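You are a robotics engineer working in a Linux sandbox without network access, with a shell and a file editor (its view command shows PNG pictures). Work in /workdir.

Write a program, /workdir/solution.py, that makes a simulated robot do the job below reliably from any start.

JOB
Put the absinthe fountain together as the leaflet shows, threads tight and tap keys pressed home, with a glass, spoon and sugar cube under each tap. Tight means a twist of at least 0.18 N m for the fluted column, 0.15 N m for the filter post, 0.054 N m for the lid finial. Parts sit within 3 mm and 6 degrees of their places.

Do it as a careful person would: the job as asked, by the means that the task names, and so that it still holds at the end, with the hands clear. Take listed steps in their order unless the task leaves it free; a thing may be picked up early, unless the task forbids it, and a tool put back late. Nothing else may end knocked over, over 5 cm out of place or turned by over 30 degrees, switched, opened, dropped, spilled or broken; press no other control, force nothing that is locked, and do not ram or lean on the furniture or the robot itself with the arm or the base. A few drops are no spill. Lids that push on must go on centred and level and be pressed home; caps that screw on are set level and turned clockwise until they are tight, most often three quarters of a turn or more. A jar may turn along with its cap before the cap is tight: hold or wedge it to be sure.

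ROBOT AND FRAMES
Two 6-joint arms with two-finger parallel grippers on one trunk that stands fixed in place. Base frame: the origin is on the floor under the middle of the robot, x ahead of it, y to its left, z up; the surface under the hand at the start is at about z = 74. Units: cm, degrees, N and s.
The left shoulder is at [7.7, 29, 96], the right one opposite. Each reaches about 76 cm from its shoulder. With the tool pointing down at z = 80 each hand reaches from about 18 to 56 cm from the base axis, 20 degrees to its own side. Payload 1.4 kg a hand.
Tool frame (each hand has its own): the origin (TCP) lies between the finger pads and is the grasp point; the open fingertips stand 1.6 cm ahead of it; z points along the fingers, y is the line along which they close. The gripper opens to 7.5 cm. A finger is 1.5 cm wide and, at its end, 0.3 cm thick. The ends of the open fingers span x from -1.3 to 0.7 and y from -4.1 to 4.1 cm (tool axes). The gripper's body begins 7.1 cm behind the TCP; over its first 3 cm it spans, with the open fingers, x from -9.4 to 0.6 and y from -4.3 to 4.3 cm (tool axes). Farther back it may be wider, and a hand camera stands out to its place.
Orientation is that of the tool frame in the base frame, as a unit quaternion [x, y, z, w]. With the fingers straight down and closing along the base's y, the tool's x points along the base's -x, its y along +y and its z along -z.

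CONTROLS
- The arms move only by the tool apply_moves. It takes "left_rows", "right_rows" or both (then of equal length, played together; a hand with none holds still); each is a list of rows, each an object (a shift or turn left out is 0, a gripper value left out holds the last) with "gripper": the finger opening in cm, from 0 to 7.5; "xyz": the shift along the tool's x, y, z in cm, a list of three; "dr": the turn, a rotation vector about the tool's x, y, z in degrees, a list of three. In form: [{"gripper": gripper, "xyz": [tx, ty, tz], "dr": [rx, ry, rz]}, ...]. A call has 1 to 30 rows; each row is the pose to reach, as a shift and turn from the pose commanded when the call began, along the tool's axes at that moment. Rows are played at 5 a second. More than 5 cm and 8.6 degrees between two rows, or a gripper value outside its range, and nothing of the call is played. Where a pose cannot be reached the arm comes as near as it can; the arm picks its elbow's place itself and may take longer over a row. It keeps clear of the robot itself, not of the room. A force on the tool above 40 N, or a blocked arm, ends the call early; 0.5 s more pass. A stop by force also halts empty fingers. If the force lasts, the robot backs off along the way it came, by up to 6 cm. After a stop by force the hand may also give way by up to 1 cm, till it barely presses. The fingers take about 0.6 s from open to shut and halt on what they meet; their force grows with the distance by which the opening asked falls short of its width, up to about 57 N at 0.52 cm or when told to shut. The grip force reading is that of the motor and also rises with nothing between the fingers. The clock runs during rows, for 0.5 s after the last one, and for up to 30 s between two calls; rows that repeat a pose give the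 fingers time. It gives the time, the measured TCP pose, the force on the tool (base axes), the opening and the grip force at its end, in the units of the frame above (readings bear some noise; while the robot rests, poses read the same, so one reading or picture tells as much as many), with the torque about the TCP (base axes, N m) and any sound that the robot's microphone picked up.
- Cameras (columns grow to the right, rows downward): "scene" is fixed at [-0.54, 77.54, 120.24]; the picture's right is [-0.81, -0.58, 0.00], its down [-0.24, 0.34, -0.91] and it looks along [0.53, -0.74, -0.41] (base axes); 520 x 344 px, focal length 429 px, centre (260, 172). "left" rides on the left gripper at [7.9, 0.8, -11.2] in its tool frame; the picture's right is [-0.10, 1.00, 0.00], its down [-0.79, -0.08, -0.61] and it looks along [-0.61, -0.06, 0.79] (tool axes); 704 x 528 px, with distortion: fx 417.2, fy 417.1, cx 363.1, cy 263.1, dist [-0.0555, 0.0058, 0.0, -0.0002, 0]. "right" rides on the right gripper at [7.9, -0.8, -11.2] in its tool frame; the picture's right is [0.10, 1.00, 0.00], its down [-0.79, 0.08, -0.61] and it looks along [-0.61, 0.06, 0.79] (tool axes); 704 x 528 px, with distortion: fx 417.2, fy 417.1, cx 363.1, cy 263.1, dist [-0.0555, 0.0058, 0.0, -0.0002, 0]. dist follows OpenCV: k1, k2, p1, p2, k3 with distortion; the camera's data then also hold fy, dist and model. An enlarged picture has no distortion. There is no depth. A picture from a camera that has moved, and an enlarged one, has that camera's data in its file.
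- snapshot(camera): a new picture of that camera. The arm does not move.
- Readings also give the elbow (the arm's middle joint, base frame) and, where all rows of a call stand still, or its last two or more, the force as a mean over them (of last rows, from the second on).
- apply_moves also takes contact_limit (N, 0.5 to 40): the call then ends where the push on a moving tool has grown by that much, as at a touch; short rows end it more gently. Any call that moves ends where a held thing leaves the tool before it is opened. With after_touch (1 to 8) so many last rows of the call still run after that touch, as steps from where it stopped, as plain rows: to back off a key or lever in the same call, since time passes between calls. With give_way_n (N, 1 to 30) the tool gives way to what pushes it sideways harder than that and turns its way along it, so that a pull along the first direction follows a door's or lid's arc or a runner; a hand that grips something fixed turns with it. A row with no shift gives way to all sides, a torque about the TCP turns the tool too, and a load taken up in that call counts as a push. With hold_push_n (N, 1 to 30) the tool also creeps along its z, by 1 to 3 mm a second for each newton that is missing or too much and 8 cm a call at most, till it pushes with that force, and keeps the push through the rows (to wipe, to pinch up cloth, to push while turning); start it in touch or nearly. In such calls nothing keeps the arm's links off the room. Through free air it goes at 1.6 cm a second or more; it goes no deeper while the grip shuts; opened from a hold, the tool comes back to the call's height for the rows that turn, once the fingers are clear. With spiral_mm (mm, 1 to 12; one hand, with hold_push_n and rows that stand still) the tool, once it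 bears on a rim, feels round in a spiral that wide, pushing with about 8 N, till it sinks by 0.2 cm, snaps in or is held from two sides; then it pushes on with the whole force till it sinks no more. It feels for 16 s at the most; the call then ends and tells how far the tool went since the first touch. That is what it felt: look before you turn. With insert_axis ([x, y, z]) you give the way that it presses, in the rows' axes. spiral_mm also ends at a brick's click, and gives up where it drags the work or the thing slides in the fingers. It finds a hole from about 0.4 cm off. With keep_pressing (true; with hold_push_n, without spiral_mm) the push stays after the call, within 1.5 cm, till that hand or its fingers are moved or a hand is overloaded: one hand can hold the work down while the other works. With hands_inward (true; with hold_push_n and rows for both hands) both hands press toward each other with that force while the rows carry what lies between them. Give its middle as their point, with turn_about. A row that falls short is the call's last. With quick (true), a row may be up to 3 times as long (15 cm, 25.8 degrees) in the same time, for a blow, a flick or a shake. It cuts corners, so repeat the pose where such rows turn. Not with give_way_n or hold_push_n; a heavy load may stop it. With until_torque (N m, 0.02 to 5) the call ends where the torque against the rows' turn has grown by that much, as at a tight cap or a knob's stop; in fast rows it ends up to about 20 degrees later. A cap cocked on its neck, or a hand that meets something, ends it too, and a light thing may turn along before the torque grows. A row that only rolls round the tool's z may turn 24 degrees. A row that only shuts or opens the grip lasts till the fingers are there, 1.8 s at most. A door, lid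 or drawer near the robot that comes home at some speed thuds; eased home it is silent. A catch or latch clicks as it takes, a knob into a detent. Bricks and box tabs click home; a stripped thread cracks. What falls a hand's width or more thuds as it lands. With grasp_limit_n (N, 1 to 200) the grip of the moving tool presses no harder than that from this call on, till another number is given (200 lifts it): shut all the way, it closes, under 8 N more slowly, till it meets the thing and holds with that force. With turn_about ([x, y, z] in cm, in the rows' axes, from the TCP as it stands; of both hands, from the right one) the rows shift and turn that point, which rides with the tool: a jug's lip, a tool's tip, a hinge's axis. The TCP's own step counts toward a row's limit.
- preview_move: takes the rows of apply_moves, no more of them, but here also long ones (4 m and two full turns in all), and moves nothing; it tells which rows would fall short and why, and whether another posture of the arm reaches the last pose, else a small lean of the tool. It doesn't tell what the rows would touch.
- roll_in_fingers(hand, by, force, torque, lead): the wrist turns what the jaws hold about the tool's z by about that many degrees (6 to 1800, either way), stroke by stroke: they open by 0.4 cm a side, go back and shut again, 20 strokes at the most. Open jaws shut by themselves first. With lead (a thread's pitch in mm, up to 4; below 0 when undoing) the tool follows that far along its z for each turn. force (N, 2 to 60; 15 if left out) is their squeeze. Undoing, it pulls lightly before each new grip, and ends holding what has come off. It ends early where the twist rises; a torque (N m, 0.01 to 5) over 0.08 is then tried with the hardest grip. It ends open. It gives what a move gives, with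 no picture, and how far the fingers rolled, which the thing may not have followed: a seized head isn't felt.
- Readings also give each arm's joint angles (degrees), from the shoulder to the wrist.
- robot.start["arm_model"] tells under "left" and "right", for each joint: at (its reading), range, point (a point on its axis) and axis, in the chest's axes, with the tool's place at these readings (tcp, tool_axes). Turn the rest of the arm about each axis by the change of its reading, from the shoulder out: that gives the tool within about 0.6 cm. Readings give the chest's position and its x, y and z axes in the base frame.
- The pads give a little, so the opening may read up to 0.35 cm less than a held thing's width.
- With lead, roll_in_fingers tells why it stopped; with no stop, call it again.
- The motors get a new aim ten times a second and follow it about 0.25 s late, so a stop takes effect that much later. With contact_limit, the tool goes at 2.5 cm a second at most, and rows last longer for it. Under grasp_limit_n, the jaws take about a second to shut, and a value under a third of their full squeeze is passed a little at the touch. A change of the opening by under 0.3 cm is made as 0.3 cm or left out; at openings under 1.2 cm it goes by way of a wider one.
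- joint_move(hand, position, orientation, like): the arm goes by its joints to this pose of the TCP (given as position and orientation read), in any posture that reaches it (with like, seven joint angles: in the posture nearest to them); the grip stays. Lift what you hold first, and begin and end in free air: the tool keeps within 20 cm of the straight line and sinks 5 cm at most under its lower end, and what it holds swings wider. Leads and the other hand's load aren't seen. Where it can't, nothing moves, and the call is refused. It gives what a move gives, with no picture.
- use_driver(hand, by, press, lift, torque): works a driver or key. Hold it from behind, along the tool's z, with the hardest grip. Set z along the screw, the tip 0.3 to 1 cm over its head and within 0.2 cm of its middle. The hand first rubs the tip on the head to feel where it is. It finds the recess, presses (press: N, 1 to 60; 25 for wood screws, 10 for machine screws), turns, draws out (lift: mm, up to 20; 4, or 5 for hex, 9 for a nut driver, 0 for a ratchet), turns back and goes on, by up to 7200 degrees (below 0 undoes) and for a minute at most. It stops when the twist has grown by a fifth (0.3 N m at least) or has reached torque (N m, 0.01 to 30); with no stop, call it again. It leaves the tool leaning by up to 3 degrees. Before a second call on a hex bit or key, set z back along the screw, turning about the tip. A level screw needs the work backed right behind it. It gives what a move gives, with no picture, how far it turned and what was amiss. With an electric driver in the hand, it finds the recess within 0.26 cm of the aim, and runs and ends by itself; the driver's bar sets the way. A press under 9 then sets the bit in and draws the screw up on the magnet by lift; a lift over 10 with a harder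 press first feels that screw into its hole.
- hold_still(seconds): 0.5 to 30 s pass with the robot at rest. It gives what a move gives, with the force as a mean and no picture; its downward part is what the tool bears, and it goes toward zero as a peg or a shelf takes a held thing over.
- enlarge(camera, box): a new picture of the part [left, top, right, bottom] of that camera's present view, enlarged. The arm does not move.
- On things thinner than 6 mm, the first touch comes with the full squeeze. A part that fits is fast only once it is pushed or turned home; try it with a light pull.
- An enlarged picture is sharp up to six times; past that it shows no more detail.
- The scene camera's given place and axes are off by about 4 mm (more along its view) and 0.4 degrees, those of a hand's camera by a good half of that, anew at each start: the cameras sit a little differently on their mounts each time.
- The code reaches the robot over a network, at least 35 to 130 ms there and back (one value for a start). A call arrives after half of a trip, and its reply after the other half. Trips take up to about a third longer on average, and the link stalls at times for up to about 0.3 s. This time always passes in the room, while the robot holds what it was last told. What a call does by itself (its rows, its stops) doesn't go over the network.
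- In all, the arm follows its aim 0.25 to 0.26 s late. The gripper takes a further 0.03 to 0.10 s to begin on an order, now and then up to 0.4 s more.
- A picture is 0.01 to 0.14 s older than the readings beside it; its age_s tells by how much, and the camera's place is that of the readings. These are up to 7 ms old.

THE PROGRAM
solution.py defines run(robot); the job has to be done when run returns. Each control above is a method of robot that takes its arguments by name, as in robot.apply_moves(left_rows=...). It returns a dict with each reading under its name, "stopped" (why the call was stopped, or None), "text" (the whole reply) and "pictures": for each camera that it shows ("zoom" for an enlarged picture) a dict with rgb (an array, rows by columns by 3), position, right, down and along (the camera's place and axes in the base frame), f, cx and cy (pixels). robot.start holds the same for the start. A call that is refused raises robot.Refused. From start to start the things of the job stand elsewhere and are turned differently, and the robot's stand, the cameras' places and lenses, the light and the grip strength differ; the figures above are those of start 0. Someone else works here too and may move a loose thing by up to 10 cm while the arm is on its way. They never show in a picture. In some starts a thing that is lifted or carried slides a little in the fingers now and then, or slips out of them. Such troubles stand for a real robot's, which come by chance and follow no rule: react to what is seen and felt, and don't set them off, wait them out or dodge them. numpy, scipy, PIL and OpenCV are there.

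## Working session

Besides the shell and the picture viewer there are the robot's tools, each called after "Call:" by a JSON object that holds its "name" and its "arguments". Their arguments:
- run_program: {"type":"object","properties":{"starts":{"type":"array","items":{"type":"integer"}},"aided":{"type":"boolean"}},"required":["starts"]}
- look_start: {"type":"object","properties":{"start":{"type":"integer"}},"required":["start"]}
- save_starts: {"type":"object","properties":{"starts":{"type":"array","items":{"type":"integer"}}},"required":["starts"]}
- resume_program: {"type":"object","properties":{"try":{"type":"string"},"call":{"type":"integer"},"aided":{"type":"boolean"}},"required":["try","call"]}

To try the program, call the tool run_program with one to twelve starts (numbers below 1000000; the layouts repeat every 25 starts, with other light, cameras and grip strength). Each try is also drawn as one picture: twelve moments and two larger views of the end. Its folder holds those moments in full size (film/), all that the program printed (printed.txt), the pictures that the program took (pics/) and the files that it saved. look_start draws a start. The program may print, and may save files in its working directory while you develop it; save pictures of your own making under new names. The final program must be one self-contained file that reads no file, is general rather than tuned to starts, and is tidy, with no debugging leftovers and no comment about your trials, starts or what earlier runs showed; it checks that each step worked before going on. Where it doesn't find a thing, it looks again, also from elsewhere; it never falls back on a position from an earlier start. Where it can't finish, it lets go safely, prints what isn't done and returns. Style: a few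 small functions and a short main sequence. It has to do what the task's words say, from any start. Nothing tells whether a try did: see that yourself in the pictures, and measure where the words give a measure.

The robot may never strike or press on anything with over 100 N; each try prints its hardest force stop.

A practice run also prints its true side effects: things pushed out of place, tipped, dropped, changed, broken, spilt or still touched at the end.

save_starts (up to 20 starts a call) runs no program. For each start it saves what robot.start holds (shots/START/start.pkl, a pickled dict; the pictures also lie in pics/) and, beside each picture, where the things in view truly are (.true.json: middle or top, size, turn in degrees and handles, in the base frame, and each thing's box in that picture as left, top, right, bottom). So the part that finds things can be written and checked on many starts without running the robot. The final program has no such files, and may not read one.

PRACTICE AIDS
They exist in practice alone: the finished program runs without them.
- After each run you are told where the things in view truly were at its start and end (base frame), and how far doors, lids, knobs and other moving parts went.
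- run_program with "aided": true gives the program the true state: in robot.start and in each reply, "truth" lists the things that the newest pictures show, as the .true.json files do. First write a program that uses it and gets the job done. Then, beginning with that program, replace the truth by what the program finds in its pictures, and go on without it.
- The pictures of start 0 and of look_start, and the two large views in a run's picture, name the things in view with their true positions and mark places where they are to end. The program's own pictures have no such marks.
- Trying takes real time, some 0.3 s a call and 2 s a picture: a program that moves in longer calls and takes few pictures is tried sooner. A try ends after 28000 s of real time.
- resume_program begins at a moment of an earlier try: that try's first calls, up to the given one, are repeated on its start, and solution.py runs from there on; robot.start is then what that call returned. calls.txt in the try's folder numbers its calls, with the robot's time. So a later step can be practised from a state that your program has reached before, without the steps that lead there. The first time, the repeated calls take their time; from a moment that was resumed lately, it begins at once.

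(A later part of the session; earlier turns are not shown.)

```bash
cd /workdir; cat src/g_world.py src/k_plan.py
```

```text
# ---------------------------------------------------------------- the robot's picture of the world

WEIGHTS = {"foot": 1.8, "column": 1.8, "knop": 0.2, "crosspiece": 1.7, "bowl": 2.0, "post": 0.7, "lid": 1.4, "finial": 0.5,
           "key": 0.3, "saucer": 0.65, "glass": 1.4, "spoon": 0.25}
# Tool poses (x, y, z, yaw, pitch, roll) from which the left hand's camera covers its half of the table.
SURVEY = [(44, 4, 100, 0, 70, 25), (28, -4, 100, -60, 80, -25), (20, 4, 100, 30, 90, 0), (36, 14, 106, -10, 58, -15),
          (44, 28, 100, 0, 60, 25), (48, 28, 104, -30, 70, -25), (44, 28, 100, 60, 80, -25), (36, 28, 100, 60, 88, -25),
          (20, 36, 100, -30, 80, 0), (32, 44, 100, -75, 88, -25)]
PARKED = (24, 42, 103, 20, 78, 0)
SEEN = 0.33  # the least score of a convincing fit
# Parts that shift easily and show clear edges. Where they fit poorly they are sought a little farther, as are held ones.
SHIFTY = ("foot", "knop", "crosspiece", "gasket", "post", "finial", "key", "saucer", "spoon", "sugar")


def mirrored(side, x, y, z, yaw, pitch, roll):
    return aimed((x, side * y, z), side * yaw, pitch, side * roll)


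def lookouts(arm, point, slopes, distances):
    """Tool poses in reach from which the hand's camera looks at a point."""
    poses = []
    for yaw, slope, far in itertools.product(range(-120, 121, 15), slopes, distances):
        T = aimed((0, 0, 0), yaw, slope + 24)
        poses.append(moved(T, point - far * aimed(point, yaw, slope)[:3, 2] - (T @ arm.camera.local)[:3, 3]))
    return np.array(poses)[arm.slack(arm.postures(np.array(poses))) > 2]


def sight(camera, T, point, solids):
    """How well a camera at T would see the room round a point, past some solids; and in which direction it would look."""
    (column, row), spots = camera.lens.project(apply(inv(T), point)), point + circle(1.2, n=8)[:-1]
    hidden = np.any([shape.hides(apply(inv(X), spots), apply(inv(X), T[:3, 3])) for shape, X in solids], 0)
    ray = point - T[:3, 3]
    return (1 - hidden.mean()) * (30 / norm(ray)) ** 0.4 * (40 < column < 660 and 40 < row < 260), unit(ray)


class World:
    """The arms, the cameras and the things on the table."""

    def __init__(self, robot):
        self.robot, self.belief, self.things, self.loose, self.wary = robot, Filter(), [], [], False
        self.arms = [Arm(self, "left", 1), Arm(self, "right", -1)]
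        self.scene = Body(self.belief, "scene", camera_pose(robot.start["pictures"]["scene"]), [0.4] * 5 + [0.6])
        self.cameras = [self.scene] + [arm.camera for arm in self.arms]
        for camera in self.cameras:
            camera.lens = Picture(robot.start["pictures"][camera.kind], camera)

    def take(self, camera, box=None):
        """A new picture, enlarged if a box is given."""
        reply = self.robot.enlarge(camera=camera.kind, box=box) if box else self.robot.snapshot(camera=camera.kind)
        picture = Picture(next(iter(reply["pictures"].values())), camera)
        picture.postures = [arm.state for arm in self.arms]
        return picture

    def wake(self):
        """Lifts the hands from where they start, and shuts them."""
        for arm in self.arms:
            arm.follow(np.linspace(arm.tool.angles, arm.tool.angles - (0, 11, 0, 0, 0, 0), 4), opening=0)

    def park(self, arm):
        goal = mirrored(arm.side, *PARKED)
        if norm(untwist(inv(goal) @ arm.tool.pose)) > 4:
            with contextlib.suppress(Blocked):
                arm.travel(goal, None if arm.held else 0)

    def free_arms(self):
        return [arm for arm in self.arms if arm.held is None]

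    def stand_back(self):
        for arm in sorted(self.arms, key=lambda a: a.side * a.tool.pose[1, 3]):
            arm.soar()
            self.park(arm)

    @contextlib.contextmanager
    def aloft(self):
        """Keeps the hands above all things, while their places are in doubt."""
        was = self.wary
        if not was:
            self.stand_back()
        self.wary = True
        try:
            yield
        finally:
            self.wary = was

    def survey(self, jitter=0):
        """Pictures of the whole table from both hands."""
        pictures = []
        for arm in self.free_arms():
            self.park(arm.other)
            for view in SURVEY:
                with contextlib.suppress(Failed):
                    arm.travel(mirrored(arm.side, *(view + jitter * RNG.normal(0, (2, 2, 0.5, 6, 2, 6)))))
                    pictures.append(self.take(arm.camera))
        return pictures

    def circle_round(self, subjects, point, count):
        """Takes the hands to places from which they look at a point on some things from different sides. Yields each one's camera."""
        solids, views, chosen = [(t.shape, t.pose) for t in self.things if t not in subjects] + [(SLAB, np.eye(4))], [], []
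        for arm in self.free_arms():
            space = Space(arm, postures=())
            for T in lookouts(arm, point, (15, 28, 40, 52, 64), (32, 40, 48, 56)):
                if space.room(arm.solve(T)) > 2:
                    worth, ray = sight(arm.camera, T @ arm.camera.local, point, solids)
                    views.append([worth * (0.1 - ray[2]) ** 2 * RNG.uniform(0.8, 1), ray, arm, T])
        for _ in range(count if views else 0):
            worth, ray, arm, T = max(views, key=lambda view: view[0])
            chosen += [(arm, T)] * bool(worth)
            for view in views:
                view[0] *= min(1, 1.5 * norm(view[1] - ray))
        for arm, T in sorted(chosen, key=lambda view: (view[0].side, view[1][1, 3])):
            with contextlib.suppress(Failed):
                self.park(arm.other)
                arm.travel(T, 0)
                yield arm.camera

    def blockers(self, camera, thing=None):
        """What may hide something from a camera, in its axes."""
        back = inv(camera.pose)
        solids = [(t.shape, t.pose) for t in self.things if t is not thing]
        for arm in self.arms:
            solids += arm.bodywork()[:3 if arm.camera is camera else None]
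        return [(shape, back @ T) for shape, T in solids]

    def measure(self, picture, thing, least=SEEN, shape=None):
        """Fits a thing in a picture and, if that is convincing, corrects the estimates. Gives the fit."""
        T, H = self.belief.relative(thing, picture.camera)
        cov, blockers = H @ self.belief.cov @ H.T, self.blockers(picture.camera, thing)
        fit = Fit(picture, shape or thing.shape, T, cov, blockers)
        held = isinstance(thing.parent, Joints)
        if (held or thing.kind in SHIFTY) and 0 < fit.score < 0.55:
            slip = [3, 4, 3, 0.45, 0.2, 0.45] if held else [0.5, 0.5, 4, 0.25, 0.25, 0.1]
            wider = Fit(picture, thing.shape, T, cov + thing.doubt(slip), blockers)
            if wider.score > max(0.5, fit.score + 0.12):
                thing.loosen(slip)
                fit = wider
        if fit.score > least:
            self.belief.update(H, fit.weight, fit.pull)
        return fit

    def shown(self, camera, points):
        """Where some points are in a camera's view; those outside it or hidden by an arm are left out."""
        seen = apply(inv(camera.pose), points)
        keep = camera.lens.inside(camera.lens.project(seen)) & (seen[:, 2] > 3)
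        for shape, T in self.blockers(camera)[len(self.things):]:
            keep[keep] = ~shape.hides(apply(inv(T), seen[keep]), inv(T)[:3, 3])
        return camera.lens.project(seen[keep]), seen[keep, 2]

    def close_up(self, camera, focus, margin=0.8):
        """An enlarged picture of the room round some points, or None if the camera sees too few of them."""
        (pixels, depths), size = self.shown(camera, focus), camera.lens.size
        if len(pixels) > 0.2 * len(focus):
            share = np.clip(((np.ptp(pixels, axis=0) + 2 * margin * camera.lens.f / depths.mean()) / size).max(), 0.14, 1)
            corner = np.clip((pixels.min(0) + pixels.max(0) - share * size) / 2, 0, size * (1 - share))
            return self.take(camera, [int(v) for v in np.r_[corner, corner + share * size]])

    def look(self, cameras, things, focus):
        """Measures things in enlarged pictures. Gives each thing's best score."""
        scores = dict.fromkeys(things, 0.0)
        for picture in filter(None, (self.close_up(camera, focus) for camera in cameras)):
            for thing in things:
                scores[thing] = max(scores[thing], self.measure(picture, thing).score)
        return scores

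    def recall(self, postures):
        """Lets the arms' models stand as they stood for an earlier picture."""
        for arm, (read, opening) in zip(self.arms, postures):
            arm.tool.sense(read)
            arm.opening = opening

    def place(self, picture):
        """Notes where a picture was taken from, and which of it the arms leave free."""
        self.recall(picture.postures)
        picture.pose, picture.free = picture.camera.pose, np.ones(picture.size[::-1], np.uint8)
        for arm in self.arms:
            for shape, T in arm.bodywork()[:3 if arm.camera is picture.camera else None]:
                for solid in shape.solids:
                    corners = apply(inv(picture.pose) @ T, solid.hull.points)
                    if corners[:, 2].min() > 0.5:
                        outline = cv2.convexHull(picture.project(corners).astype(np.int32))
                        cv2.fillConvexPoly(picture.free, outline, 0)
        picture.free = cv2.erode(picture.free, np.ones((13, 13)), borderValue=0)


# ---------------------------------------------------------------- choosing grips

class Hold:
    """One way to hold a part: a tool pose in its axes, with the fingertips `depth` beyond that pose's origin.

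    It serves for `use`: "fit" (up to the part's place), "move" (about the table) or "grab" (the same, but it
    may shift the part). The tool leaves it backward or `upward`. It may set the part down leaning by up to `tip`.
    A `short` grip can't keep a long part level.
    """

    def __init__(self, T, cost, depth, width, squeeze, spare=2.0, upward=False, tip=0, use="fit", short=False):
        self.pose = T @ pose((0.45 * depth - 0.22, 0, depth - 1.6))
        self.cost, self.width, self.squeeze, self.opening = cost, width, squeeze, min(WIDE, width + spare)
        self.upward, self.tip, self.use, self.short = upward, tip, use, short

    def fits(self, opening):
        """Whether fingers that have shut to that opening hold the part."""
        return abs(opening - self.width) < (1.6 if self.use == "grab" else 0.45) and opening > 0.2

    def away(self, T, distance=3.5):
        """The tool's pose T, drawn back from the part."""
        return rise(distance) @ T if self.upward else rise(0.15 * distance) @ T @ rise(-distance)


PITCHES = (-60, -52, -44, -35, -25, -18, -10, 0, 8, 14, 18, 22, 26, 30, 33, 36, 38, 40, 42, 44, 46, 48, 51, 55, 60, 66, 74, 84,
           96, 108, 118)


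def holds(point, pitches, *details, yaws=(0,), leans=(0,), roll=0, cost=0, **more):
    """Holds of a part at one point; pitches gives the least, the best and the greatest, leans turn round its x."""
    low, best, high = pitches
    return [Hold(pose(point, (aside, 0, 0)) @ aimed((0, 0, 0), yaw, pitch, roll),
                 cost + abs(pitch - best) / 50 + abs(wrap(yaw, 90)) / 80 + abs(aside) / 15, *details, **more)
            for pitch in PITCHES if low <= pitch <= high for yaw in yaws for aside in leans]


def grabs(height):
    """Holds of any small part from any side, in the axes of the table under it."""
    return [Hold(aimed(height * UP, yaw, pitch), 3 - pitch / 50, 0.5, 2.4, 8, use="grab")
            for pitch in PITCHES[15:25] for yaw in range(0, 360, 15)]


HOLDS = {
    "foot": holds((0, 0, 2.05), (33, 55, 84), 0.6, 2.6, 25),
    "column": holds((0, 0, 10.5), (0, 44, 60), 0.9, 2.8, 30, short=True)
    + holds((0, 0, 13.5), (14, 44, 66), 0.8, 0.76, 40, cost=4, short=True)
    + holds((0, 0, 8.2), (0, 22, 36), 0.9, 2.3, 45, 1.6, cost=1.5),
    "knop": holds((0, 0, 1.15), (36, 55, 84), 0.6, 3.2, 15) + holds((0, 0, 0.8), (0, 18, 26), 0.6, 3.2, 15, cost=1),
    "crosspiece": holds((0, 0, 2.4), (33, 55, 84), 0.7, 3.4, 40, 1.6, yaws=(0, 18, -18, 33, -33))
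    + holds((3.4, 0, 2.05), (60, 74, 96), 0.7, 0.76, 50, 1.3, yaws=[180], leans=(20, -20, 38, -38, 52, -52), use="move")
    + holds((3.4, 0, 2.05), (74, 84, 84), 0.7, 0.76, 50, 1.3, yaws=[180], leans=(135, -135), cost=-5, use="move"),
    "gasket": holds((0, 0, 0.5), (36, 51, 84), 0.3, 3.6, 6),
    "bowl": holds((0, 4.3, 8.4), (14, 36, 51), 1.0, 0.5, 25, 1.8, True, yaws=(0, 180)),
    "post": holds((0, 0, 7.2), (44, 51, 66), 0.5, 2.6, 30, 1.2, True, short=True)
    + holds((0, 0, 7.7), (36, 46, 46), 0.35, 2.6, 30, 1.0, True, cost=1, short=True)
    + holds((0, 0, 6.9), (-60, 22, 26), 0.6, 2.6, 30, 1.3, use="move")
    + holds((0, 0, 6.9), (0, 0, 51), 0.6, 2.6, 30, 1.3, roll=180, use="move"),
    "lid": holds((0, 0, 3.1), (30, 42, 74), 0.6, 1.8, 35, tip=6),
    "finial": holds((0, 0, 0.7), (-25, 14, 40), 0.6, 2.2, 20, 1.6) + grabs(1.2),
    "key": holds((0, 0, 2.25), (-25, 0, 18), 0.35, 2.3, 30, 1.6, yaws=[90]) + grabs(1.05),
    "saucer": holds((0, 0, 1.6), (33, 40, 74), 0.6, 5.8, 15, 1.4, tip=4),
    "glass": holds((0, 0, 7.5), (14, 22, 40), 1.2, 5.9, 12),
    "spoon": holds((8.2, 0, 0.1), (36, 51, 66), 0.7, 1.2, 20, yaws=[180])
    + holds((9, 0, 0.1), (60, 60, 84), 0.7, 1.3, 20, upward=True, yaws=[180], leans=(0, 12, -12), cost=0.4)
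    + holds((8.2, 0, 0.1), (74, 96, 118), 0.7, 1.2, 20, 1.3, leans=(0, 12, -12), use="move")
    + holds((5.7, 0, 0.1), (66, 96, 118), 0.7, 1.0, 20, 1.2, leans=(0, 12, -12, 20, -20), cost=1, use="move")
    + holds((0, 0, 0.1), (55, 84, 108), 0.7, 3.3, 20, 1.2, yaws=(0, 180), leans=(0, 10, -10), cost=2, use="move")
    + holds((8.2, 0, 0.1), (74, 96, 118), 0.7, 1.2, 20, 1.3, leans=(34, -34), cost=9, use="move")
    + holds((6.5, 0, 0.1), (55, 84, 96), 0.15, 1.1, 20, 1.3, yaws=(0, 180), cost=4, use="move"),
    "sugar": holds((-0.2, 0, 1.3), (14, 38, 74), 0.35, 1.6, 6, 1.6, tip=18) + grabs(1.2),
}
# The turns about their axes that leave things the same; the others are round.
PERIODS = {"crosspiece": 180, "key": 180, "sugar": 90, "spoon": 360}
# The tilts at which parts may be put down on the table, if not just upright.
RESTS = {"post": (0, 91), "column": (0, 90), "crosspiece": (0, 90), "finial": (103,), "key": (104,)}
Move = collections.namedtuple("Move", "merit thing arm hold grip place pose")


class Place:
    """A pose for a part in the axes of a base (None: the table); entry is the height at which the two first meet."""

    def __init__(self, base, seat, entry=0.0):
        self.base, self.seat, self.entry = base, seat, entry

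    @property
    def pose(self):
        return self.seat if self.base is None else self.base.pose @ self.seat


def over_table(T, opening):
    """Tool poses, raised a little where the fingertips would meet the table."""
    tips = np.array([(x, y * opening / 2, 1.6, 1) for x in (0.75, -0.3) for y in (1, -1)])
    out = T.copy()
    out[..., 2, 3] += np.clip(TABLE + 0.1 - (T[..., 2, :] @ tips.T).min(-1), 0, 0.3)
    return out


def best_pose(space, hold, poses, costs, opening, lift):
    """At which of some tool poses it is best to be, to draw back and to lift, as (merit, index); None if at none."""
    poses = over_table(poses, opening)
    q = space.arm.postures(np.array([poses, hold.away(poses), rise(lift) @ poses]))
    slack, best = space.arm.slack(q).min(0), None
    bounds = 0.7 * np.log((2 + np.clip(slack, 0, 23)) / 25) - 0.004 * abs(q[0, :, 4] - 90) - costs
    for i in sorted(np.flatnonzero(slack > 1), key=lambda i: -bounds[i]):
        room = 1.2
        for posture, width in zip(q[:, i], (opening, opening, hold.width)):
            if room > 0.2 and (best is None or bounds[i] + np.log(room / 1.2) > best[0]):
                room = min(room, space.room(posture, [width]))
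        if room > 0.2 and (best is None or bounds[i] + np.log(room / 1.2) > best[0]):
            best = bounds[i] + np.log(room / 1.2), i
    return best


def leaning(shape, hold, angle):
    """A held part, leaning by that angle with the tool and with its lowest point as low as before."""
    T = pose(turn=hold.pose[:3, 1] * angle)
    return rise(-apply(T, shape.cloud)[:, 2].min()) @ T if angle else T


def ground(shape, T):
    """The table under the middle of a thing at T, turned as the thing is."""
    return pose((*apply(T, shape.middle)[:2], TABLE), (0, 0, heading(T[:3, 2 if lean(T) > 30 else 0])))


def whim(thing):
    """Some chance in the choices for a thing, so that what went wrong isn't tried the same way again."""
    return RNG.normal(0, 0.2 * min(thing.mishaps, 3))


def ways(spaces, thing, T, choices, lift=2.0, putting=False):
    """For each (arm, hold) that can take or put a thing at about T: the merit, and the thing's pose in T's axes."""
    out, spins = {}, np.array([spin(turn) for turn in range(0, 360, PERIODS.get(thing.kind, 8))])
    for arm, hold in choices:
        if hold.short and lean(T) > 30:
            continue
        turns = (inv(T) @ ground(thing.shape, T))[None] if hold.use == "grab" else spins
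        tips = [0, -0.5, -1, 0.5, 1] if putting and hold.tip else [0]
        poses = np.concatenate([turns @ leaning(thing.shape, hold, tip * hold.tip) for tip in tips])
        best = best_pose(spaces[arm], hold, T @ poses @ hold.pose, (hold.cost + np.repeat(np.abs(tips), len(turns))) / 2,
                         hold.width + 0.9 if putting else hold.opening, lift)
        if best:
            out[arm, hold] = best[0] + whim(thing), poses[best[1]]
    return out


def free_places(world, thing):
    """Places where a thing can be put down for a while: on the table, not behind the plinth; a spoon on a glass or its rest."""
    others = np.concatenate([apply(t.pose, t.shape.cloud) for t in world.things if t is not thing])
    tree, spots, places = cKDTree(others[:, :2]), table_grid(AREA, 2, 0).reshape(-1, 3), []
    if thing.kind == "spoon":
        glasses = [t for t in world.things if t.kind == "glass" and t not in [u.parent for u in world.things if u is not thing]]
        places = [Place(glass, thing.place.seat @ spin(turn)) for glass in glasses for turn in range(0, 360, 15)]
        places += [Place(None, t.home) for t in world.things if t.kind == "spoon"]
        taken = np.r_[others, apply(thing.pose, [(9, 0, 0)])]
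        return [p for p in places if np.linalg.norm(taken - apply(p.pose, (9, 0, 0)), axis=1).min() > 3]
    beside, before, _ = apply(inv(world.plinth.pose), spots).T
    spots = spots[(world.top.gap(spots) < 0) & (before > 4 - abs(beside)) & (np.linalg.norm(spots - thing.position, axis=1) > 5)]
    reach = np.min([abs(np.linalg.norm((spots - arm.origin[:3, 3])[:, :2], axis=1) - 42) for arm in world.arms], 0)
    worth = np.minimum(tree.query(spots[:, :2])[0], 6) - 0.15 * reach - 0.05 * abs(spots[:, 1])
    for _ in range(14 if thing.kind in RESTS else 24):
        spot = spots[np.argmax(worth)]
        worth[np.linalg.norm(spots - spot, axis=1) < 6] = -99
        places += [Place(None, pose(spot, (0, 0, yaw)) @ rest_pose(thing.kind, tilt)) for tilt in RESTS.get(thing.kind, [0])
                   for yaw in range(0, 360 if tilt else PERIODS.get(thing.kind, 1), 30)]
    return [p for p in places if tree.query(apply(p.seat, thing.shape.cloud[::5])[:, :2])[0].min() > 2]


def lift_of(thing):
    """How far a thing has to be lifted to be free."""
    return thing.place.entry + 0.6 if thing.parent is thing.place.base else 2.2 if thing.kind in ("column", "gasket") else 1.3


def spaces_for(world, touching, ignoring=()):
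    return {arm: Space(arm, touching=touching, postures=(), ignoring=ignoring) for arm in world.arms}


def plan_move(world, thing, direct=True, ignoring=()):
    """The first move on a thing's best way to its place, with up to two stops (or at least one) for a new grip."""
    goal, spaces = thing.place, spaces_for(world, [thing], ignoring)
    choices = list(itertools.product(world.arms, HOLDS[thing.kind]))
    start = ways(spaces_for(world, [thing, thing.parent], ignoring), thing, thing.pose, choices, lift_of(thing))
    end = ways(spaces_for(world, [thing, goal.base], ignoring), thing, goal.pose,
               [key for key in choices if key[1].use == "fit"], goal.entry + 0.5, True)
    onward, moves = {key: (value, goal, X) for key, (value, X) in end.items()}, []
    for count in range(3):
        moves += [Move(start[key][0] + value, thing, *key, start[key][1] @ key[1].pose, place, X @ inv(start[key][1]))
                  for key, (value, place, X) in onward.items() if key in start and (direct or count)]
        if count == 2 or not start or any(move.merit > (-3, -8)[count] for move in moves):
            return max(moves, key=lambda move: move.merit, default=None)
        later = dict(sorted(onward.items(), key=lambda x: -x[1][0])[:24])
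        worth = {stop: max((value + later[key][0] - 1.5 for key, (value, _) in ways(spaces, thing, stop.pose, later).items()),
                           default=-99) for stop in free_places(world, thing)}
        wanted, onward = sorted(start, key=lambda key: -start[key][0])[:24], {}
        wanted += [key for key in choices if key[1].use != "grab" and key not in wanted and count == 0]
        for stop in [stop for stop in sorted(worth, key=worth.get, reverse=True)[:24] if worth[stop] > -99]:
            for key, (value, X) in ways(spaces, thing, stop.pose, wanted, putting=True).items():
                if key not in onward or value + worth[stop] > onward[key][0]:
                    onward[key] = value + worth[stop], stop, X


def next_move(world, thing, direct=True):
    """The next move of a thing toward its place or, if another part is on it or in the way, of that part."""
    for load in world.things:
        if load.parent is thing:
            return next_move(world, load, False)
    move, others = plan_move(world, thing, direct), [t for t in world.loose if t is not thing]
    if move is None or move.merit < -7:
        free = plan_move(world, thing, direct, others)
        if free and others and (move is None or free.merit > move.merit + 2):
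            tools = [thing.pose @ free.grip, free.place.pose @ free.pose @ free.grip]
            tree = cKDTree(np.concatenate([apply(X, shape.cloud) for T in tools for near in (T, free.hold.away(T))
                                           for shape, X in free.arm.bodywork(free.arm.solve(near))]))
            move = plan_move(world, min(others, key=lambda t: tree.query(points_of(t))[0].min()), False) or move
    if move is None:
        raise Blocked(f"found no way to move the {thing.kind}")
    return move


def shut_off(world, thing):
    """Whether the parts that come before a thing will make it hard to reach."""
    earlier = world.loose[:world.loose.index(thing)]
    was = [(t.parent, t.local) for t in earlier]
    for t in earlier:
        t.parent, t.local = t.place.base, t.place.seat
    spaces = spaces_for(world, [thing], [t for t in world.loose if t not in earlier + [thing]])
    found = ways(spaces, thing, thing.pose, itertools.product(world.arms, HOLDS[thing.kind]))
    for t, (parent, local) in zip(earlier, was):
        t.parent, t.local = parent, local
    return bool(earlier) and all(value + hold.cost / 2 < -1.2 for (_, hold), (value, _) in found.items())


def watch(world, worker, subjects, point, tools):
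    """Takes the other arm out of the way of some tool poses, to where it sees a point on the subjects from aside of the first."""
    arm, postures = worker.other, [q for q in map(worker.solve, tools) if q is not None]
    space, ahead = Space(arm, postures=postures), unit(point - (tools[0] @ worker.camera.local)[:3, 3])
    solids = [(t.shape, t.pose) for t in world.things if t not in subjects] + worker.bodywork(postures[0])

    def worth(T):
        q = arm.solve(T)
        if q is None or space.room(q) < 4:
            return 0
        seen, ray = sight(arm.camera, T @ arm.camera.local, point + 0.3 * UP, solids)
        return seen * (0.1 + norm(np.cross(ray, ahead))) * (0.6 + 0.4 * norm(ray[:2]))

    rated = sorted(((worth(T), T) for T in lookouts(arm, point, (12, 25, 40), (26, 34, 42))), key=lambda x: -x[0])
    if rated and worth(arm.tool.pose) > 0.85 * rated[0][0]:
        return
    for tried, T in enumerate([T for value, T in rated[:1] + rated[:40:5] if value > 0.3]):
        with contextlib.suppress(Failed):
            if tried or Space(arm).room(arm.solve(T)) < 3.5:
                world.park(arm if tried > 1 else worker)
            return arm.travel(T, 0)
    world.park(arm)
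```

```bash
cd /workdir; cat src/m_hands.py; cat tools/dev.py; ls tools
```

```text
# ---------------------------------------------------------------- picking and placing

# How far above their seats the threads and tapers catch.
CATCH = {"column": 0.5, "post": 0.6, "finial": 0.4, "key": 0.5}
# Parts that nothing guides to their places.
PERCHED = ("glass", "spoon", "sugar")


def unsettle(base):
    """Allows for the shift of a base that lies loose, after work on it."""
    if base.kind in ("crosspiece", "lid", "saucer", "glass", "spoon"):
        base.loosen([0.2, 0.2, 1.5, 0.08, 0.08, 0.02] if base.kind != "crosspiece" else [0.1, 0.1, 2.5, 0, 0, 0])


def inspect(world, cameras, thing):
    """Measures a thing and what it stands on; gives how well it fitted."""
    return world.look(cameras, [t for t in (thing.parent, thing) if t in world.things], points_of(thing))[thing]


def confirm(world, arm, thing):
    """Measures a thing from both hands, and makes sure that it is there."""
    if inspect(world, [arm.camera, arm.other.camera], thing) < SEEN:
        raise Lost(thing, f"the {thing.kind} is not where it should be")


def reach_for(world, arm, thing, hold, grip):
    """Puts the open fingers round a thing. The tool follows what is seen of its place and heading."""
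    planned, under = thing.pose @ grip, ground(thing.shape, thing.pose)

    def target():
        T = ground(thing.shape, thing.pose) @ inv(under) @ planned
        return over_table(moved(T, apply(thing.pose, grip[:3, 3])), hold.opening)

    arm.approach(hold.away(planned), hold.opening)
    if thing.parent is None:
        thing.loosen([0, 0, 2, 0.15, 0.15, 0])
    confirm(world, arm, thing)
    arm.hold = hold
    arm.settle(hold.away(target(), 2), near=0.2, tries=3)
    inspect(world, [arm.camera], thing)
    arm.settle(target(), near=0.12, tries=3)


def draw_back(arm, opening, pressing=True):
    """Opens the fingers, and takes them away from what they are round."""
    hold, arm.hold, arm.held = arm.hold, None, None
    if pressing:
        arm.follow([arm.tool.angles])
    arm.grip(opening)
    arm.glide(hold.away(arm.tool.pose), 0.7)


def pick(world, move):
    """Takes a thing and lifts it."""
    thing, arm, hold, lift = move.thing, move.arm, move.hold, lift_of(move.thing)
    reach_for(world, arm, thing, hold, move.grip)
    if points_of(thing)[:, 2].max() < TABLE + 0.5:  # so flat a thing is only caught by fingertips on the table
        arm.slide(rise(-0.25) @ arm.tool.pose, 0.2)
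    with contextlib.suppress(Lost):  # the thing may swing round as the fingers shut
        arm.grip(0, hold.squeeze)
    arm.grip(0, rows=1)
    if not hold.fits(arm.opening):
        raise Lost(thing, f"missed the {thing.kind}")
    thing.hand_over(arm.tool)
    thing.loosen([1.5, 1.5, 2, 0.08, 0.15, 0.08])
    arm.held, arm.move = thing, move
    arm.glide(rise(lift) @ arm.tool.pose, 0.5)
    if hold.use != "grab":
        inspect(world, [arm.camera], thing)


def offset(place, seat, thing):
    """How far a thing is from its seat, in the place's axes."""
    return apply(inv(place.pose), thing.position) - seat[:3, 3]


def height_over(place, seat, thing):
    return offset(place, seat, thing)[2]


def stage(arm, place, seat):
    """Takes the held thing to where it has most room, a little above its place."""
    space = Space(arm, postures=())
    poses = [place.pose @ rise(place.entry + height) @ seat @ inv(arm.held.local) for height in (0.5, 1, 1.5, 2)]
    arm.approach(max(poses, key=lambda T: space.room(arm.solve(T)) if arm.slack(arm.postures(T)) > 3 else -9))


def align(world, arm, place, seat, height, near):
    """Brings the held thing to that height over its seat."""
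    thing, base, cameras = arm.held, place.base, [arm.camera, arm.other.camera, world.scene]
    for _ in range(5):
        radius, top = np.clip(thing.shape.cloud[:, 1].max(), 1.6, 5), height_over(place, seat, thing) + 1.8
        focus = apply(place.pose, np.r_[circle(radius, top, n=12), circle(radius, place.entry - 1.5, n=12)])
        scores = world.look(cameras, [base, thing], focus)
        if scores[base] < 0.5 and world.scene in cameras:
            if not has_stayed(world, world.plinth):
                raise Lost(world.plinth, "the fountain has been moved")
            if scores[base] < SEEN and base.kind in SETTING:
                confirm(world, arm, base)
        if scores[thing] < SEEN + 0.05 * (not thing.shape.clear):
            thing.loosen([6, 6, 6, 0.4, 0.1, 0.4])
            continue
        above, cameras = place.pose @ rise(height) @ seat, cameras[:2]
        miss = apply(inv(above), thing.position)
        if norm(miss[:2]) < near and abs(miss[2]) < 0.2 and norm(turn_of(inv(above) @ thing.pose)) < 1.2:
            return
        arm.settle(above @ inv(thing.local), thing.local[:3, 3], near * 0.7)


def lower(arm, place, seat, height, push=0, step=0.25):
    """Lowers the held thing to that height over its seat; gives the height that it got to."""
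    arm.slide(place.pose @ rise(height) @ seat @ inv(arm.held.local), step, push)
    *aside, height = offset(place, seat, arm.held)
    if norm(aside) > 1.2:
        arm.slide(rise(place.entry + 1 - height) @ arm.tool.pose, 0.4)
        raise Lost(place.base, f"the {arm.held.kind} has been drawn aside")
    return height


def feel_round(arm, place, seat, radius):
    """Slides the held thing in a spiral over what it rests on, pressing lightly."""
    t = np.linspace(0, 1, 29)[1:]
    height, turns = height_over(place, seat, arm.held) - 0.3, 6 * np.pi * t ** 0.8
    path = [arm.solve(place.pose @ pose((r * np.cos(a), r * np.sin(a), height)) @ seat @ inv(arm.held.local))
            for r, a in zip(radius * np.minimum(0.3 + t, 5 - 5 * t), turns)]
    arm.follow([q for q in path if q is not None])


def thread_on(arm, place, seat):
    """Lowers the held thing onto its pin or into its recess, feeling for the way if need be. Gives whether it is down."""
    stop = CATCH.get(arm.held.kind, 0)
    first, inside = max(place.entry - 0.7, stop - 0.15), max(place.entry - 0.35, stop + 0.2)
    for radius in (0.3, 0.55, None):
        if lower(arm, place, seat, first) < inside:
            if any(lower(arm, place, seat, stop, push, 0.4) < stop + 0.2 for push in (0.7, 2, 4)):
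                return True
        if radius:
            feel_round(arm, place, seat, radius)
    return False


def perch(arm, place, seat):
    """Brings the held thing down to a hair above its seat, anew from above while it ends up aside. Gives whether it is there."""
    aim = hair = 0.06 * UP
    for near in (0.07, 0.07, 0.08, 0.09, 0.1, 0.12):
        arm.slide(place.pose @ pose(aim) @ seat @ inv(arm.held.local), 0.15)
        miss = offset(place, seat, arm.held) - hair
        if norm(miss[:2]) < near and miss[2] < 0.13:
            return True
        aim = np.clip(aim - 0.5 * miss, -0.2, 0.2)
        arm.slide(rise(0.4) @ arm.tool.pose, 0.2)
    return False


def insert(world, arm, place, seat):
    """Threads the held thing onto its place, or sets it on it; seat is its pose in the place's axes."""
    thing, entry = arm.held, place.entry
    stage(arm, place, seat)
    thing.loosen([2, 2, 2, 0.15, 0.1, 0.15])
    unsettle(place.base)
    for _ in range(4):
        align(world, arm, place, seat, entry + (0.5 if entry == 0 else 0.35), 0.1 if thing.kind in PERCHED else 0.07)
        if (perch if thing.kind in PERCHED else thread_on)(arm, place, seat):
            return
        arm.glide(place.pose @ rise(entry + 0.4) @ seat @ inv(thing.local), 0.4)
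        thing.loosen([1, 1, 1, 0.08, 0.06, 0.08])
    raise Failed(f"the {thing.kind} does not go in")


def set_down(arm, T):
    """Sets the held thing down on the table, at that pose."""
    goal = T @ inv(arm.held.local)
    arm.approach(rise(2) @ goal)
    arm.settle(rise(2) @ goal, near=0.15, tries=2)
    arm.slide(rise(-0.15) @ goal, 0.2)


def deliver(world, arm, place, seat):
    """Puts the held thing at a place, lets go of it and sees where it has come to rest."""
    thing, hold, base = arm.held, arm.hold, place.base
    if base is None:
        set_down(arm, place.pose @ seat)
        thing.put(None, place.seat, spread_of(thing.kind, place.seat) * (1, 1, 1, 0.5, 0.5, 1))
    else:
        insert(world, arm, place, seat)
        thing.put(base, place.seat @ rise(CATCH.get(thing.kind, 0)), [1.2, 1.2, 3, 0.15, 0.15, 0.15])
        unsettle(base)
    draw_back(arm, min(WIDE, arm.opening + 0.9), base is None or thing.kind not in PERCHED[1:])
    if hold.use == "grab":
        raise Lost(thing, f"the {thing.kind} may have rolled")
    confirm(world, arm, thing)


def attend(world, move):
    """Has the other hand watch the place that a move leads to."""
    thing, place = move.thing, move.place
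    start, goal = thing.pose @ move.grip, place.pose @ move.pose @ move.grip
    tools = [rise(place.entry) @ goal, rise(place.entry + 2) @ goal, goal, start, rise(lift_of(thing)) @ start]
    watch(world, move.arm, [thing, place.base], apply(place.pose, place.entry * UP), tools + [move.hold.away(T) for T in tools])


def carry(world, move):
    """Makes one planned move."""
    attend(world, move)
    pick(world, move)
    deliver(world, move.arm, move.place, move.pose)


def get_rid(world, arm, places):
    """Puts the held thing at the best of some places that its grip allows. Gives whether there was one."""
    thing, hold = arm.held, arm.hold
    spaces = spaces_for(world, [thing] + [place.base for place in places])
    spaces[arm].load = spaces[arm].load[:0]
    options = [(value, place, X @ hold.pose @ inv(arm.move.grip)) for place in places
               for value, X in ways(spaces, thing, place.pose, [(arm, hold)], place.entry + 0.5, True).values()]
    if options:
        _, place, X = max(options, key=lambda option: option[0])
        arm.move = arm.move._replace(place=place, pose=X)
        attend(world, arm.move)
        deliver(world, arm, place, X)
    return bool(options)


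# ---------------------------------------------------------------- screwing and pressing

# Each thread's pitch, the twist at which to stop, the squeeze that bears it, and the push on the part.
# The push on the finial keeps the lid from turning with it.
THREADS = {"column": (0.125, 0.3, 52, 1), "post": (0.125, 0.18, 36, 1), "finial": (0.1, 0.08, 35, 12)}


def plan_strokes(world, thing):
    """The arm, the hold and the widest free arc of headings (clockwise) for turning a part on its thread."""
    spaces, turns, plans = spaces_for(world, [thing, thing.place.base]), np.arange(360, -360, -6), []
    spins = np.array([spin(turn) for turn in turns[:60]])
    for arm, hold in itertools.product(world.arms, [h for h in HOLDS[thing.kind] if h.use == "fit" and h.width > 2]):
        poses = thing.place.pose @ spins @ hold.pose
        q = arm.postures(np.array([poses, rise(1.2) @ poses, hold.away(rise(1) @ poses)]))
        free = [slack > 4 and spaces[arm].room(posture, [hold.width + 0.8]) > 0.3
                for posture, slack in zip(q[0], arm.slack(q[:2]).min(0))]
        for ok, run in itertools.groupby(range(120), lambda i: free[i % 60]):
            run = list(run)
            cut = max(0, len(run) - 23) // 2
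            arc = turns[run[cut:len(run) - cut]]
            if ok and len(arc) > 3 and arm.slack(q[2, run[len(run) // 2] % 60]) > 2:
                plans.append((np.log(len(arc)) + 0.02 * cut - hold.cost / 2 + whim(thing), arm, hold, arc))
    if not plans:
        raise Failed(f"can't reach the {thing.kind} to turn it")
    return max(plans, key=lambda plan: plan[0])[1:]


def arc_path(arm, thing, arc):
    path = [arm.solve(thing.pose @ spin(turn) @ arm.hold.pose) for turn in arc]
    if any(q is None for q in path):
        raise Failed(f"can't reach the {thing.kind} to turn it")
    return path


def stroke(arm, thing, arc, pitch, torque, squeeze, push):
    """Turns a part through an arc, or till it resists, and comes back with open fingers. Gives whether it resisted."""
    path, end, resists = arc_path(arm, thing, arc), len(arc) - 1, False
    arm.follow(path[:1], push, 0, True, grasp_limit_n=squeeze)
    if not arm.hold.fits(arm.opening):
        raise Failed(f"missed the {thing.kind}")
    try:
        arm.follow(path[1:] + path[-1:] * 2, [push] * end + [0, 0], until_torque=torque)
    except Resisted:
        end, resists = np.argmin(np.linalg.norm(path - arm.tool.angles, axis=1)), True
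    arm.follow(path[end::-1] + path[:1], 0, arm.hold.width + 0.8, True)
    arm.trim(path[0])
    gap = height_over(thing.place, np.eye(4), thing)
    thing.local = rise(-np.clip(gap, 0, pitch * (arc[0] - arc[end]) / 360)) @ thing.local
    return resists


def screw(world, thing):
    """Turns a part till it has gone all the way down and twice resists with more than the twist that makes it tight."""
    (pitch, torque, squeeze, push), place = THREADS[thing.kind], thing.place
    arm, hold, arc = plan_strokes(world, thing)
    tools = [thing.pose @ spin(turn) @ hold.pose for turn in np.roll(np.linspace(arc[0], arc[-1], 5), 3)]
    watch(world, arm, [thing, place.base], thing.position, tools + [hold.away(T) for T in tools])
    reach_for(world, arm, thing, hold, spin(arc[len(arc) // 2]) @ hold.pose)
    arm.follow(arc_path(arm, thing, arc[len(arc) // 2::-1]), 0, hold.width + 0.8, True)
    gap, stops = height_over(place, np.eye(4), thing), 0
    for _ in range(int(2.5 * CATCH[thing.kind] / pitch) + 5):
        count = 1 + (299 if gap > 0.05 else 120) // (arc[0] - arc[-1])
        resists = any(stroke(arm, thing, arc, pitch, torque, squeeze, push) for _ in range(count))
        thing.put(place.base, rise(height_over(place, np.eye(4), thing)) @ place.seat, [0.3, 0.3, 0, 0.03, 0.03, 0.1])
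        unsettle(place.base)
        inspect(world, [arm.other.camera, arm.camera], thing)
        before, gap = gap, height_over(place, np.eye(4), thing)
        stops = (stops + resists) * (gap < 0.25)
        if stops > 1 or resists and stops and stroke(arm, thing, arc[:7], pitch, torque, squeeze, push):
            arm.follow(arc_path(arm, thing, arc[:len(arc) // 2 + 1]))
            return draw_back(arm, arm.opening)
        if before - gap < 0.4 * pitch:
            squeeze, push = min(1.15 * squeeze, 60), min(1.15 * push, 16)
    raise Failed(f"the {thing.kind} does not come tight")


# A key goes home when it is squeezed together with the spout under it.
PINCHES = [Hold(aimed(0.9 * UP, yaw, 0, roll), 0, 0.7, 4.7, 36, 2.4) for yaw in range(0, 180, 10) for roll in (90, -90)]


def press_home(world, key):
    """Presses a key into its tap, till it snaps in or the fingers tell that it is all the way down."""
    options = ways(spaces_for(world, [key, key.parent]), key, key.pose, itertools.product(world.arms, PINCHES), 0)
    if not options:
        raise Failed("can't reach the key to press it")
    (arm, hold), (_, X) = max(options.items(), key=lambda option: option[1][0])
    tool = key.pose @ X @ hold.pose
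    watch(world, arm, [key, key.parent], key.position + UP, [tool, hold.away(tool)])
    reach_for(world, arm, key, hold, rise(-0.2) @ X @ hold.pose)
    if not any("snap" in arm.grip(0, squeeze, rows=6)["text"] or 4.3 < arm.opening < 4.6 for squeeze in (hold.squeeze, 60)):
        raise Failed("the key does not go home")
    draw_back(arm, hold.opening)
    key.put(key.parent, key.place.seat, [0.3, 0.3, 3, 0.03, 0.03, 0.15])
    confirm(world, arm, key)
exec(open('/workdir/tools/lib.py').read())
import traceback, io
DEV=dict(calls=0,pics=0,log=None,t0=time.time(),rt=0,truth=None,save=True,last=None,names=[],yaws={})
def log(*a):
    if DEV['log'] is None: DEV['log']=open('log.txt','w')
    print('[%d]'%DEV['calls'],*a,file=DEV['log'],flush=True)
class Rec:
    def __init__(s,robot): s.r=robot; s.start=robot.start; s.Refused=robot.Refused
    def __getattr__(s,n):
        def f(**k):
            t=time.time()
            try: r=getattr(s.r,n)(**k)
            finally: DEV['calls']+=1; DEV['rt']+=time.time()-t
            if 'truth' in r: DEV['truth']=r['truth']['things'] if isinstance(r['truth'],dict) else r['truth']
            if 'truth' in r:
                y={t['name'].split()[-1]:t['yaw'] for t in DEV['truth'] if t['centre'][2]>86.3 and t['name'].split()[-1] in('column','crosspiece','bowl','lid','knop','post','finial')}
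                ch={k:v for k,v in y.items() if DEV.setdefault('yaws',{}).get(k)!=v}; DEV['yaws'].update(y)
                if ch and 'bowl' in DEV['yaws']: log('YAW',ch)
            if n in('snapshot','enlarge'):
                DEV['pics']+=1
            else:
                DEV['last']=r
                for line in r['text'].splitlines():
                    if any(w in line.lower() for w in('sound','heard','click','thud','crack','stopp','out of reach','leant')): log('TEXT',line)
            return r
        return f
class Pick(pickle.Pickler):
    def persistent_id(s,o):
        if isinstance(o,Shape): return ([k for k,v in SHAPES.items() if v is o]+['none'])[0]
        if isinstance(o,Rec): return 'robot'
class Unp(pickle.Unpickler):
    def persistent_load(s,k): return s.robot if k=='robot' else SHAPES.get(k)
    def find_class(s,m,n): return globals()[n] if n in ('World','Arm','Body','Joints','Filter','Picture','Place','Hold','Hull','Move') else super().find_class(m,n)
def checkpoint(w,name):
    import types
    m=sys.modules.setdefault(World.__module__,types.ModuleType(World.__module__))
    for c in(World,Arm,Body,Joints,Filter,Picture,Place,Hold,Hull,Move): setattr(m,c.__name__,c)
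    key=tuple(round(float(v),2) for a in('left','right') for v in DEV['last'][a+'_position'])
    with open('ck_%s_%d.pkl'%(name,DEV['calls']),'wb') as f: pickle.dump((key,DEV['calls'],DEV['last']['time_s']),f); Pick(f).dump(w)
    log('CHECKPOINT',name)
def patch(w):
    w.wary=False; w.cameras=[w.scene]+[a.camera for a in w.arms]
    for a in w.arms: a.state=(a.tool.read,a.opening); a.trimmed=getattr(a,'trimmed',a.tool.angles)
    for t in w.things: t.home=getattr(t,'home',t.pose)
    for t in w.things: t.steps=getattr(t,'steps',0)
    if not hasattr(w,'parts'):
        for t in w.things: t.mishaps=0
        for a in w.arms: a.hold=None
        w.parts=[t for k,*_ in LEAFLET for t in sorted(w.things,key=lambda t:(t in w.loose,w.loose.index(t) if t in w.loose else 0)) if t.kind==k]
    return w
def resume(robot):
    key=np.array([v for a in('left','right') for v in robot.start.get(a+'_position',[0]*3)])
    for p in sorted(glob.glob('/workdir/runs/*/ck_*.pkl'),reverse=True):
        with open(p,'rb') as f:
            k,n,t=pickle.load(f)
            if abs(key-k).max()<.05:
                u=Unp(f); u.robot=robot; w=patch(u.load()); DEV['calls']=n; DEV['last']=robot.start; print('resumed',p[14:]); return w
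    raise SystemExit('no checkpoint')
def mark(w,name):
    r=w.robot.hold_still(seconds=.5)
    for a in w.arms: a.sense(r)
    checkpoint(w,name)
_measure=World.measure
def measure(w,picture,thing,*a,**k):
    before=inv(picture.camera.pose)@thing.pose
    fit=_measure(w,picture,thing,*a,**k); fit.used=fit.score>SEEN
    if not hasattr(picture,'free') and DEV['save']:
        if not hasattr(picture,'im'): picture.im=bgr(picture); picture.n=DEV['calls']; picture.fits=[]
        bl=w.blockers(picture.camera,thing)
        px=visible_edges(picture,thing.shape,fit.pose,bl)[0]
        for u in px: cv2.circle(picture.im,tuple((u*16).astype(int)),22,(0,255,0) if fit.used else (0,0,255),-1,cv2.LINE_AA,4)
        os.makedirs('ov',exist_ok=True); cv2.imwrite('ov/%04d.jpg'%picture.n,picture.im)
        d=apply(fit.pose,thing.shape.middle)-apply(before,thing.shape.middle)
        log('  see',picture.camera.kind,thing.kind,'%.2f/%.2f n=%d'%(fit.score,fit.least,len(px)),'shift',d,'turn %.1f'%norm(fit.twist[:3]))
        picture.fits.append((thing.kind,fit.pose,fit.score,[(t.kind,inv(picture.camera.pose)@t.pose) for t in w.things if t is not thing],[T for s,T in bl[-11:]]))
        with open('ov/%04d.pkl'%picture.n,'wb') as f: pickle.dump(dict(f=picture.f,centre=picture.centre,warp=picture.warp,cam=picture.camera.kind,pose=picture.camera.pose,fits=picture.fits,jpg=cv2.imencode('.jpg',picture.rgb,[1,95])[1]),f)
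    return fit
World.measure=measure
def traced(name,show=lambda *a,**k:''):
    owner,attr=(globals()[name.split('.')[0]],name.split('.')[1]) if '.' in name else (None,name)
    f=getattr(owner,attr) if owner else globals()[attr]
    def g(*a,**k):
        try: r=f(*a,**k)
        except Failed as e: log(attr,'FAILED',e); raise
        log(attr,show(r,*a,**k)); return r
    setattr(owner,attr,g) if owner else globals().__setitem__(attr,g)
def miss(arm,goal): return 'miss %s %.1fdeg'%(arm.tool.pose[:3,3]-goal[:3,3],norm(turn_of(inv(goal)@arm.tool.pose)))
traced('Arm.slide',lambda r,arm,goal,*a,**k:'%s %s %s F%s'%(arm.name,miss(arm,goal),a,np.array(r[arm.name+'_ft_force'])))
traced('Arm.travel',lambda r,arm,goal,*a,**k:'%s to %s %s'%(arm.name,goal[:3,3],miss(arm,goal)))
traced('Arm.grip',lambda r,arm,*a,**k:'%s %s -> %.2f %.1fN'%(arm.name,a,arm.opening,DEV['last'][arm.name+'_grasp_force']))
for _f in sorted(glob.glob('/workdir/tools/trace*.py')): exec(open(_f).read())
def begin(robot):
    robot=Rec(robot)
    if robot.start.get('time_s',1)>0: return resume(robot)
    w=World(robot); find_things(w)
    r=robot.hold_still(seconds=.5)
    for a in w.arms: a.sense(r)
    assign_places(w); log('stock',[(t.kind,np.round(t.position,1).tolist(),round(lean(t.pose))) for t in w.things])
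    checkpoint(w,'stock'); return w
_print=print
def print(*a,**k):
    if a and str(a[0])=='Trouble:': DEV.setdefault('troubles',[]).append(str(a[1]))
    else: _print(*a,**k)
def guard(f):
    def run(robot):
        try: f(begin(robot))
        except Failed as e: print('FAILED',e); log(traceback.format_exc())
        import resource
        print(dict(collections.Counter(t for t in DEV.get('troubles',[]) if 'rolled' not in t)))
        print('calls',DEV['calls'],'pics',DEV['pics'],'real %.0f robot %.0f cpu %.0f mem %.0f'%(time.time()-DEV['t0'],DEV['rt'],time.process_time(),resource.getrusage(0).ru_maxrss/1e3))
    return run
def whole(w):
    if DEV['calls']<70 and not getattr(w,'fetched',0):
        clear_ways(w); log('FETCHED')
        w.fetched=1
    assemble(w)
    w.stand_back()
    print('END',[t.kind for t in w.loose]); mark(w,'end')
def get(w,kind): return [t for t in w.things if t.kind==kind][0]
__pycache__
align.py
ba.py
ba2.py
base0.py
brief.sh
build.py
cal.py
camfit.py
ck.py
dev.py
ed.py
fake.py
geo0.py
jt.py
kfit.py
kfit2.py
kin0.py
lib.py
mont.py
nav0.py
off.py
rec.py
rect.py
restock.py
seg.sh
sf.py
sim.py
trace.py
trace_j.py
why.py
```

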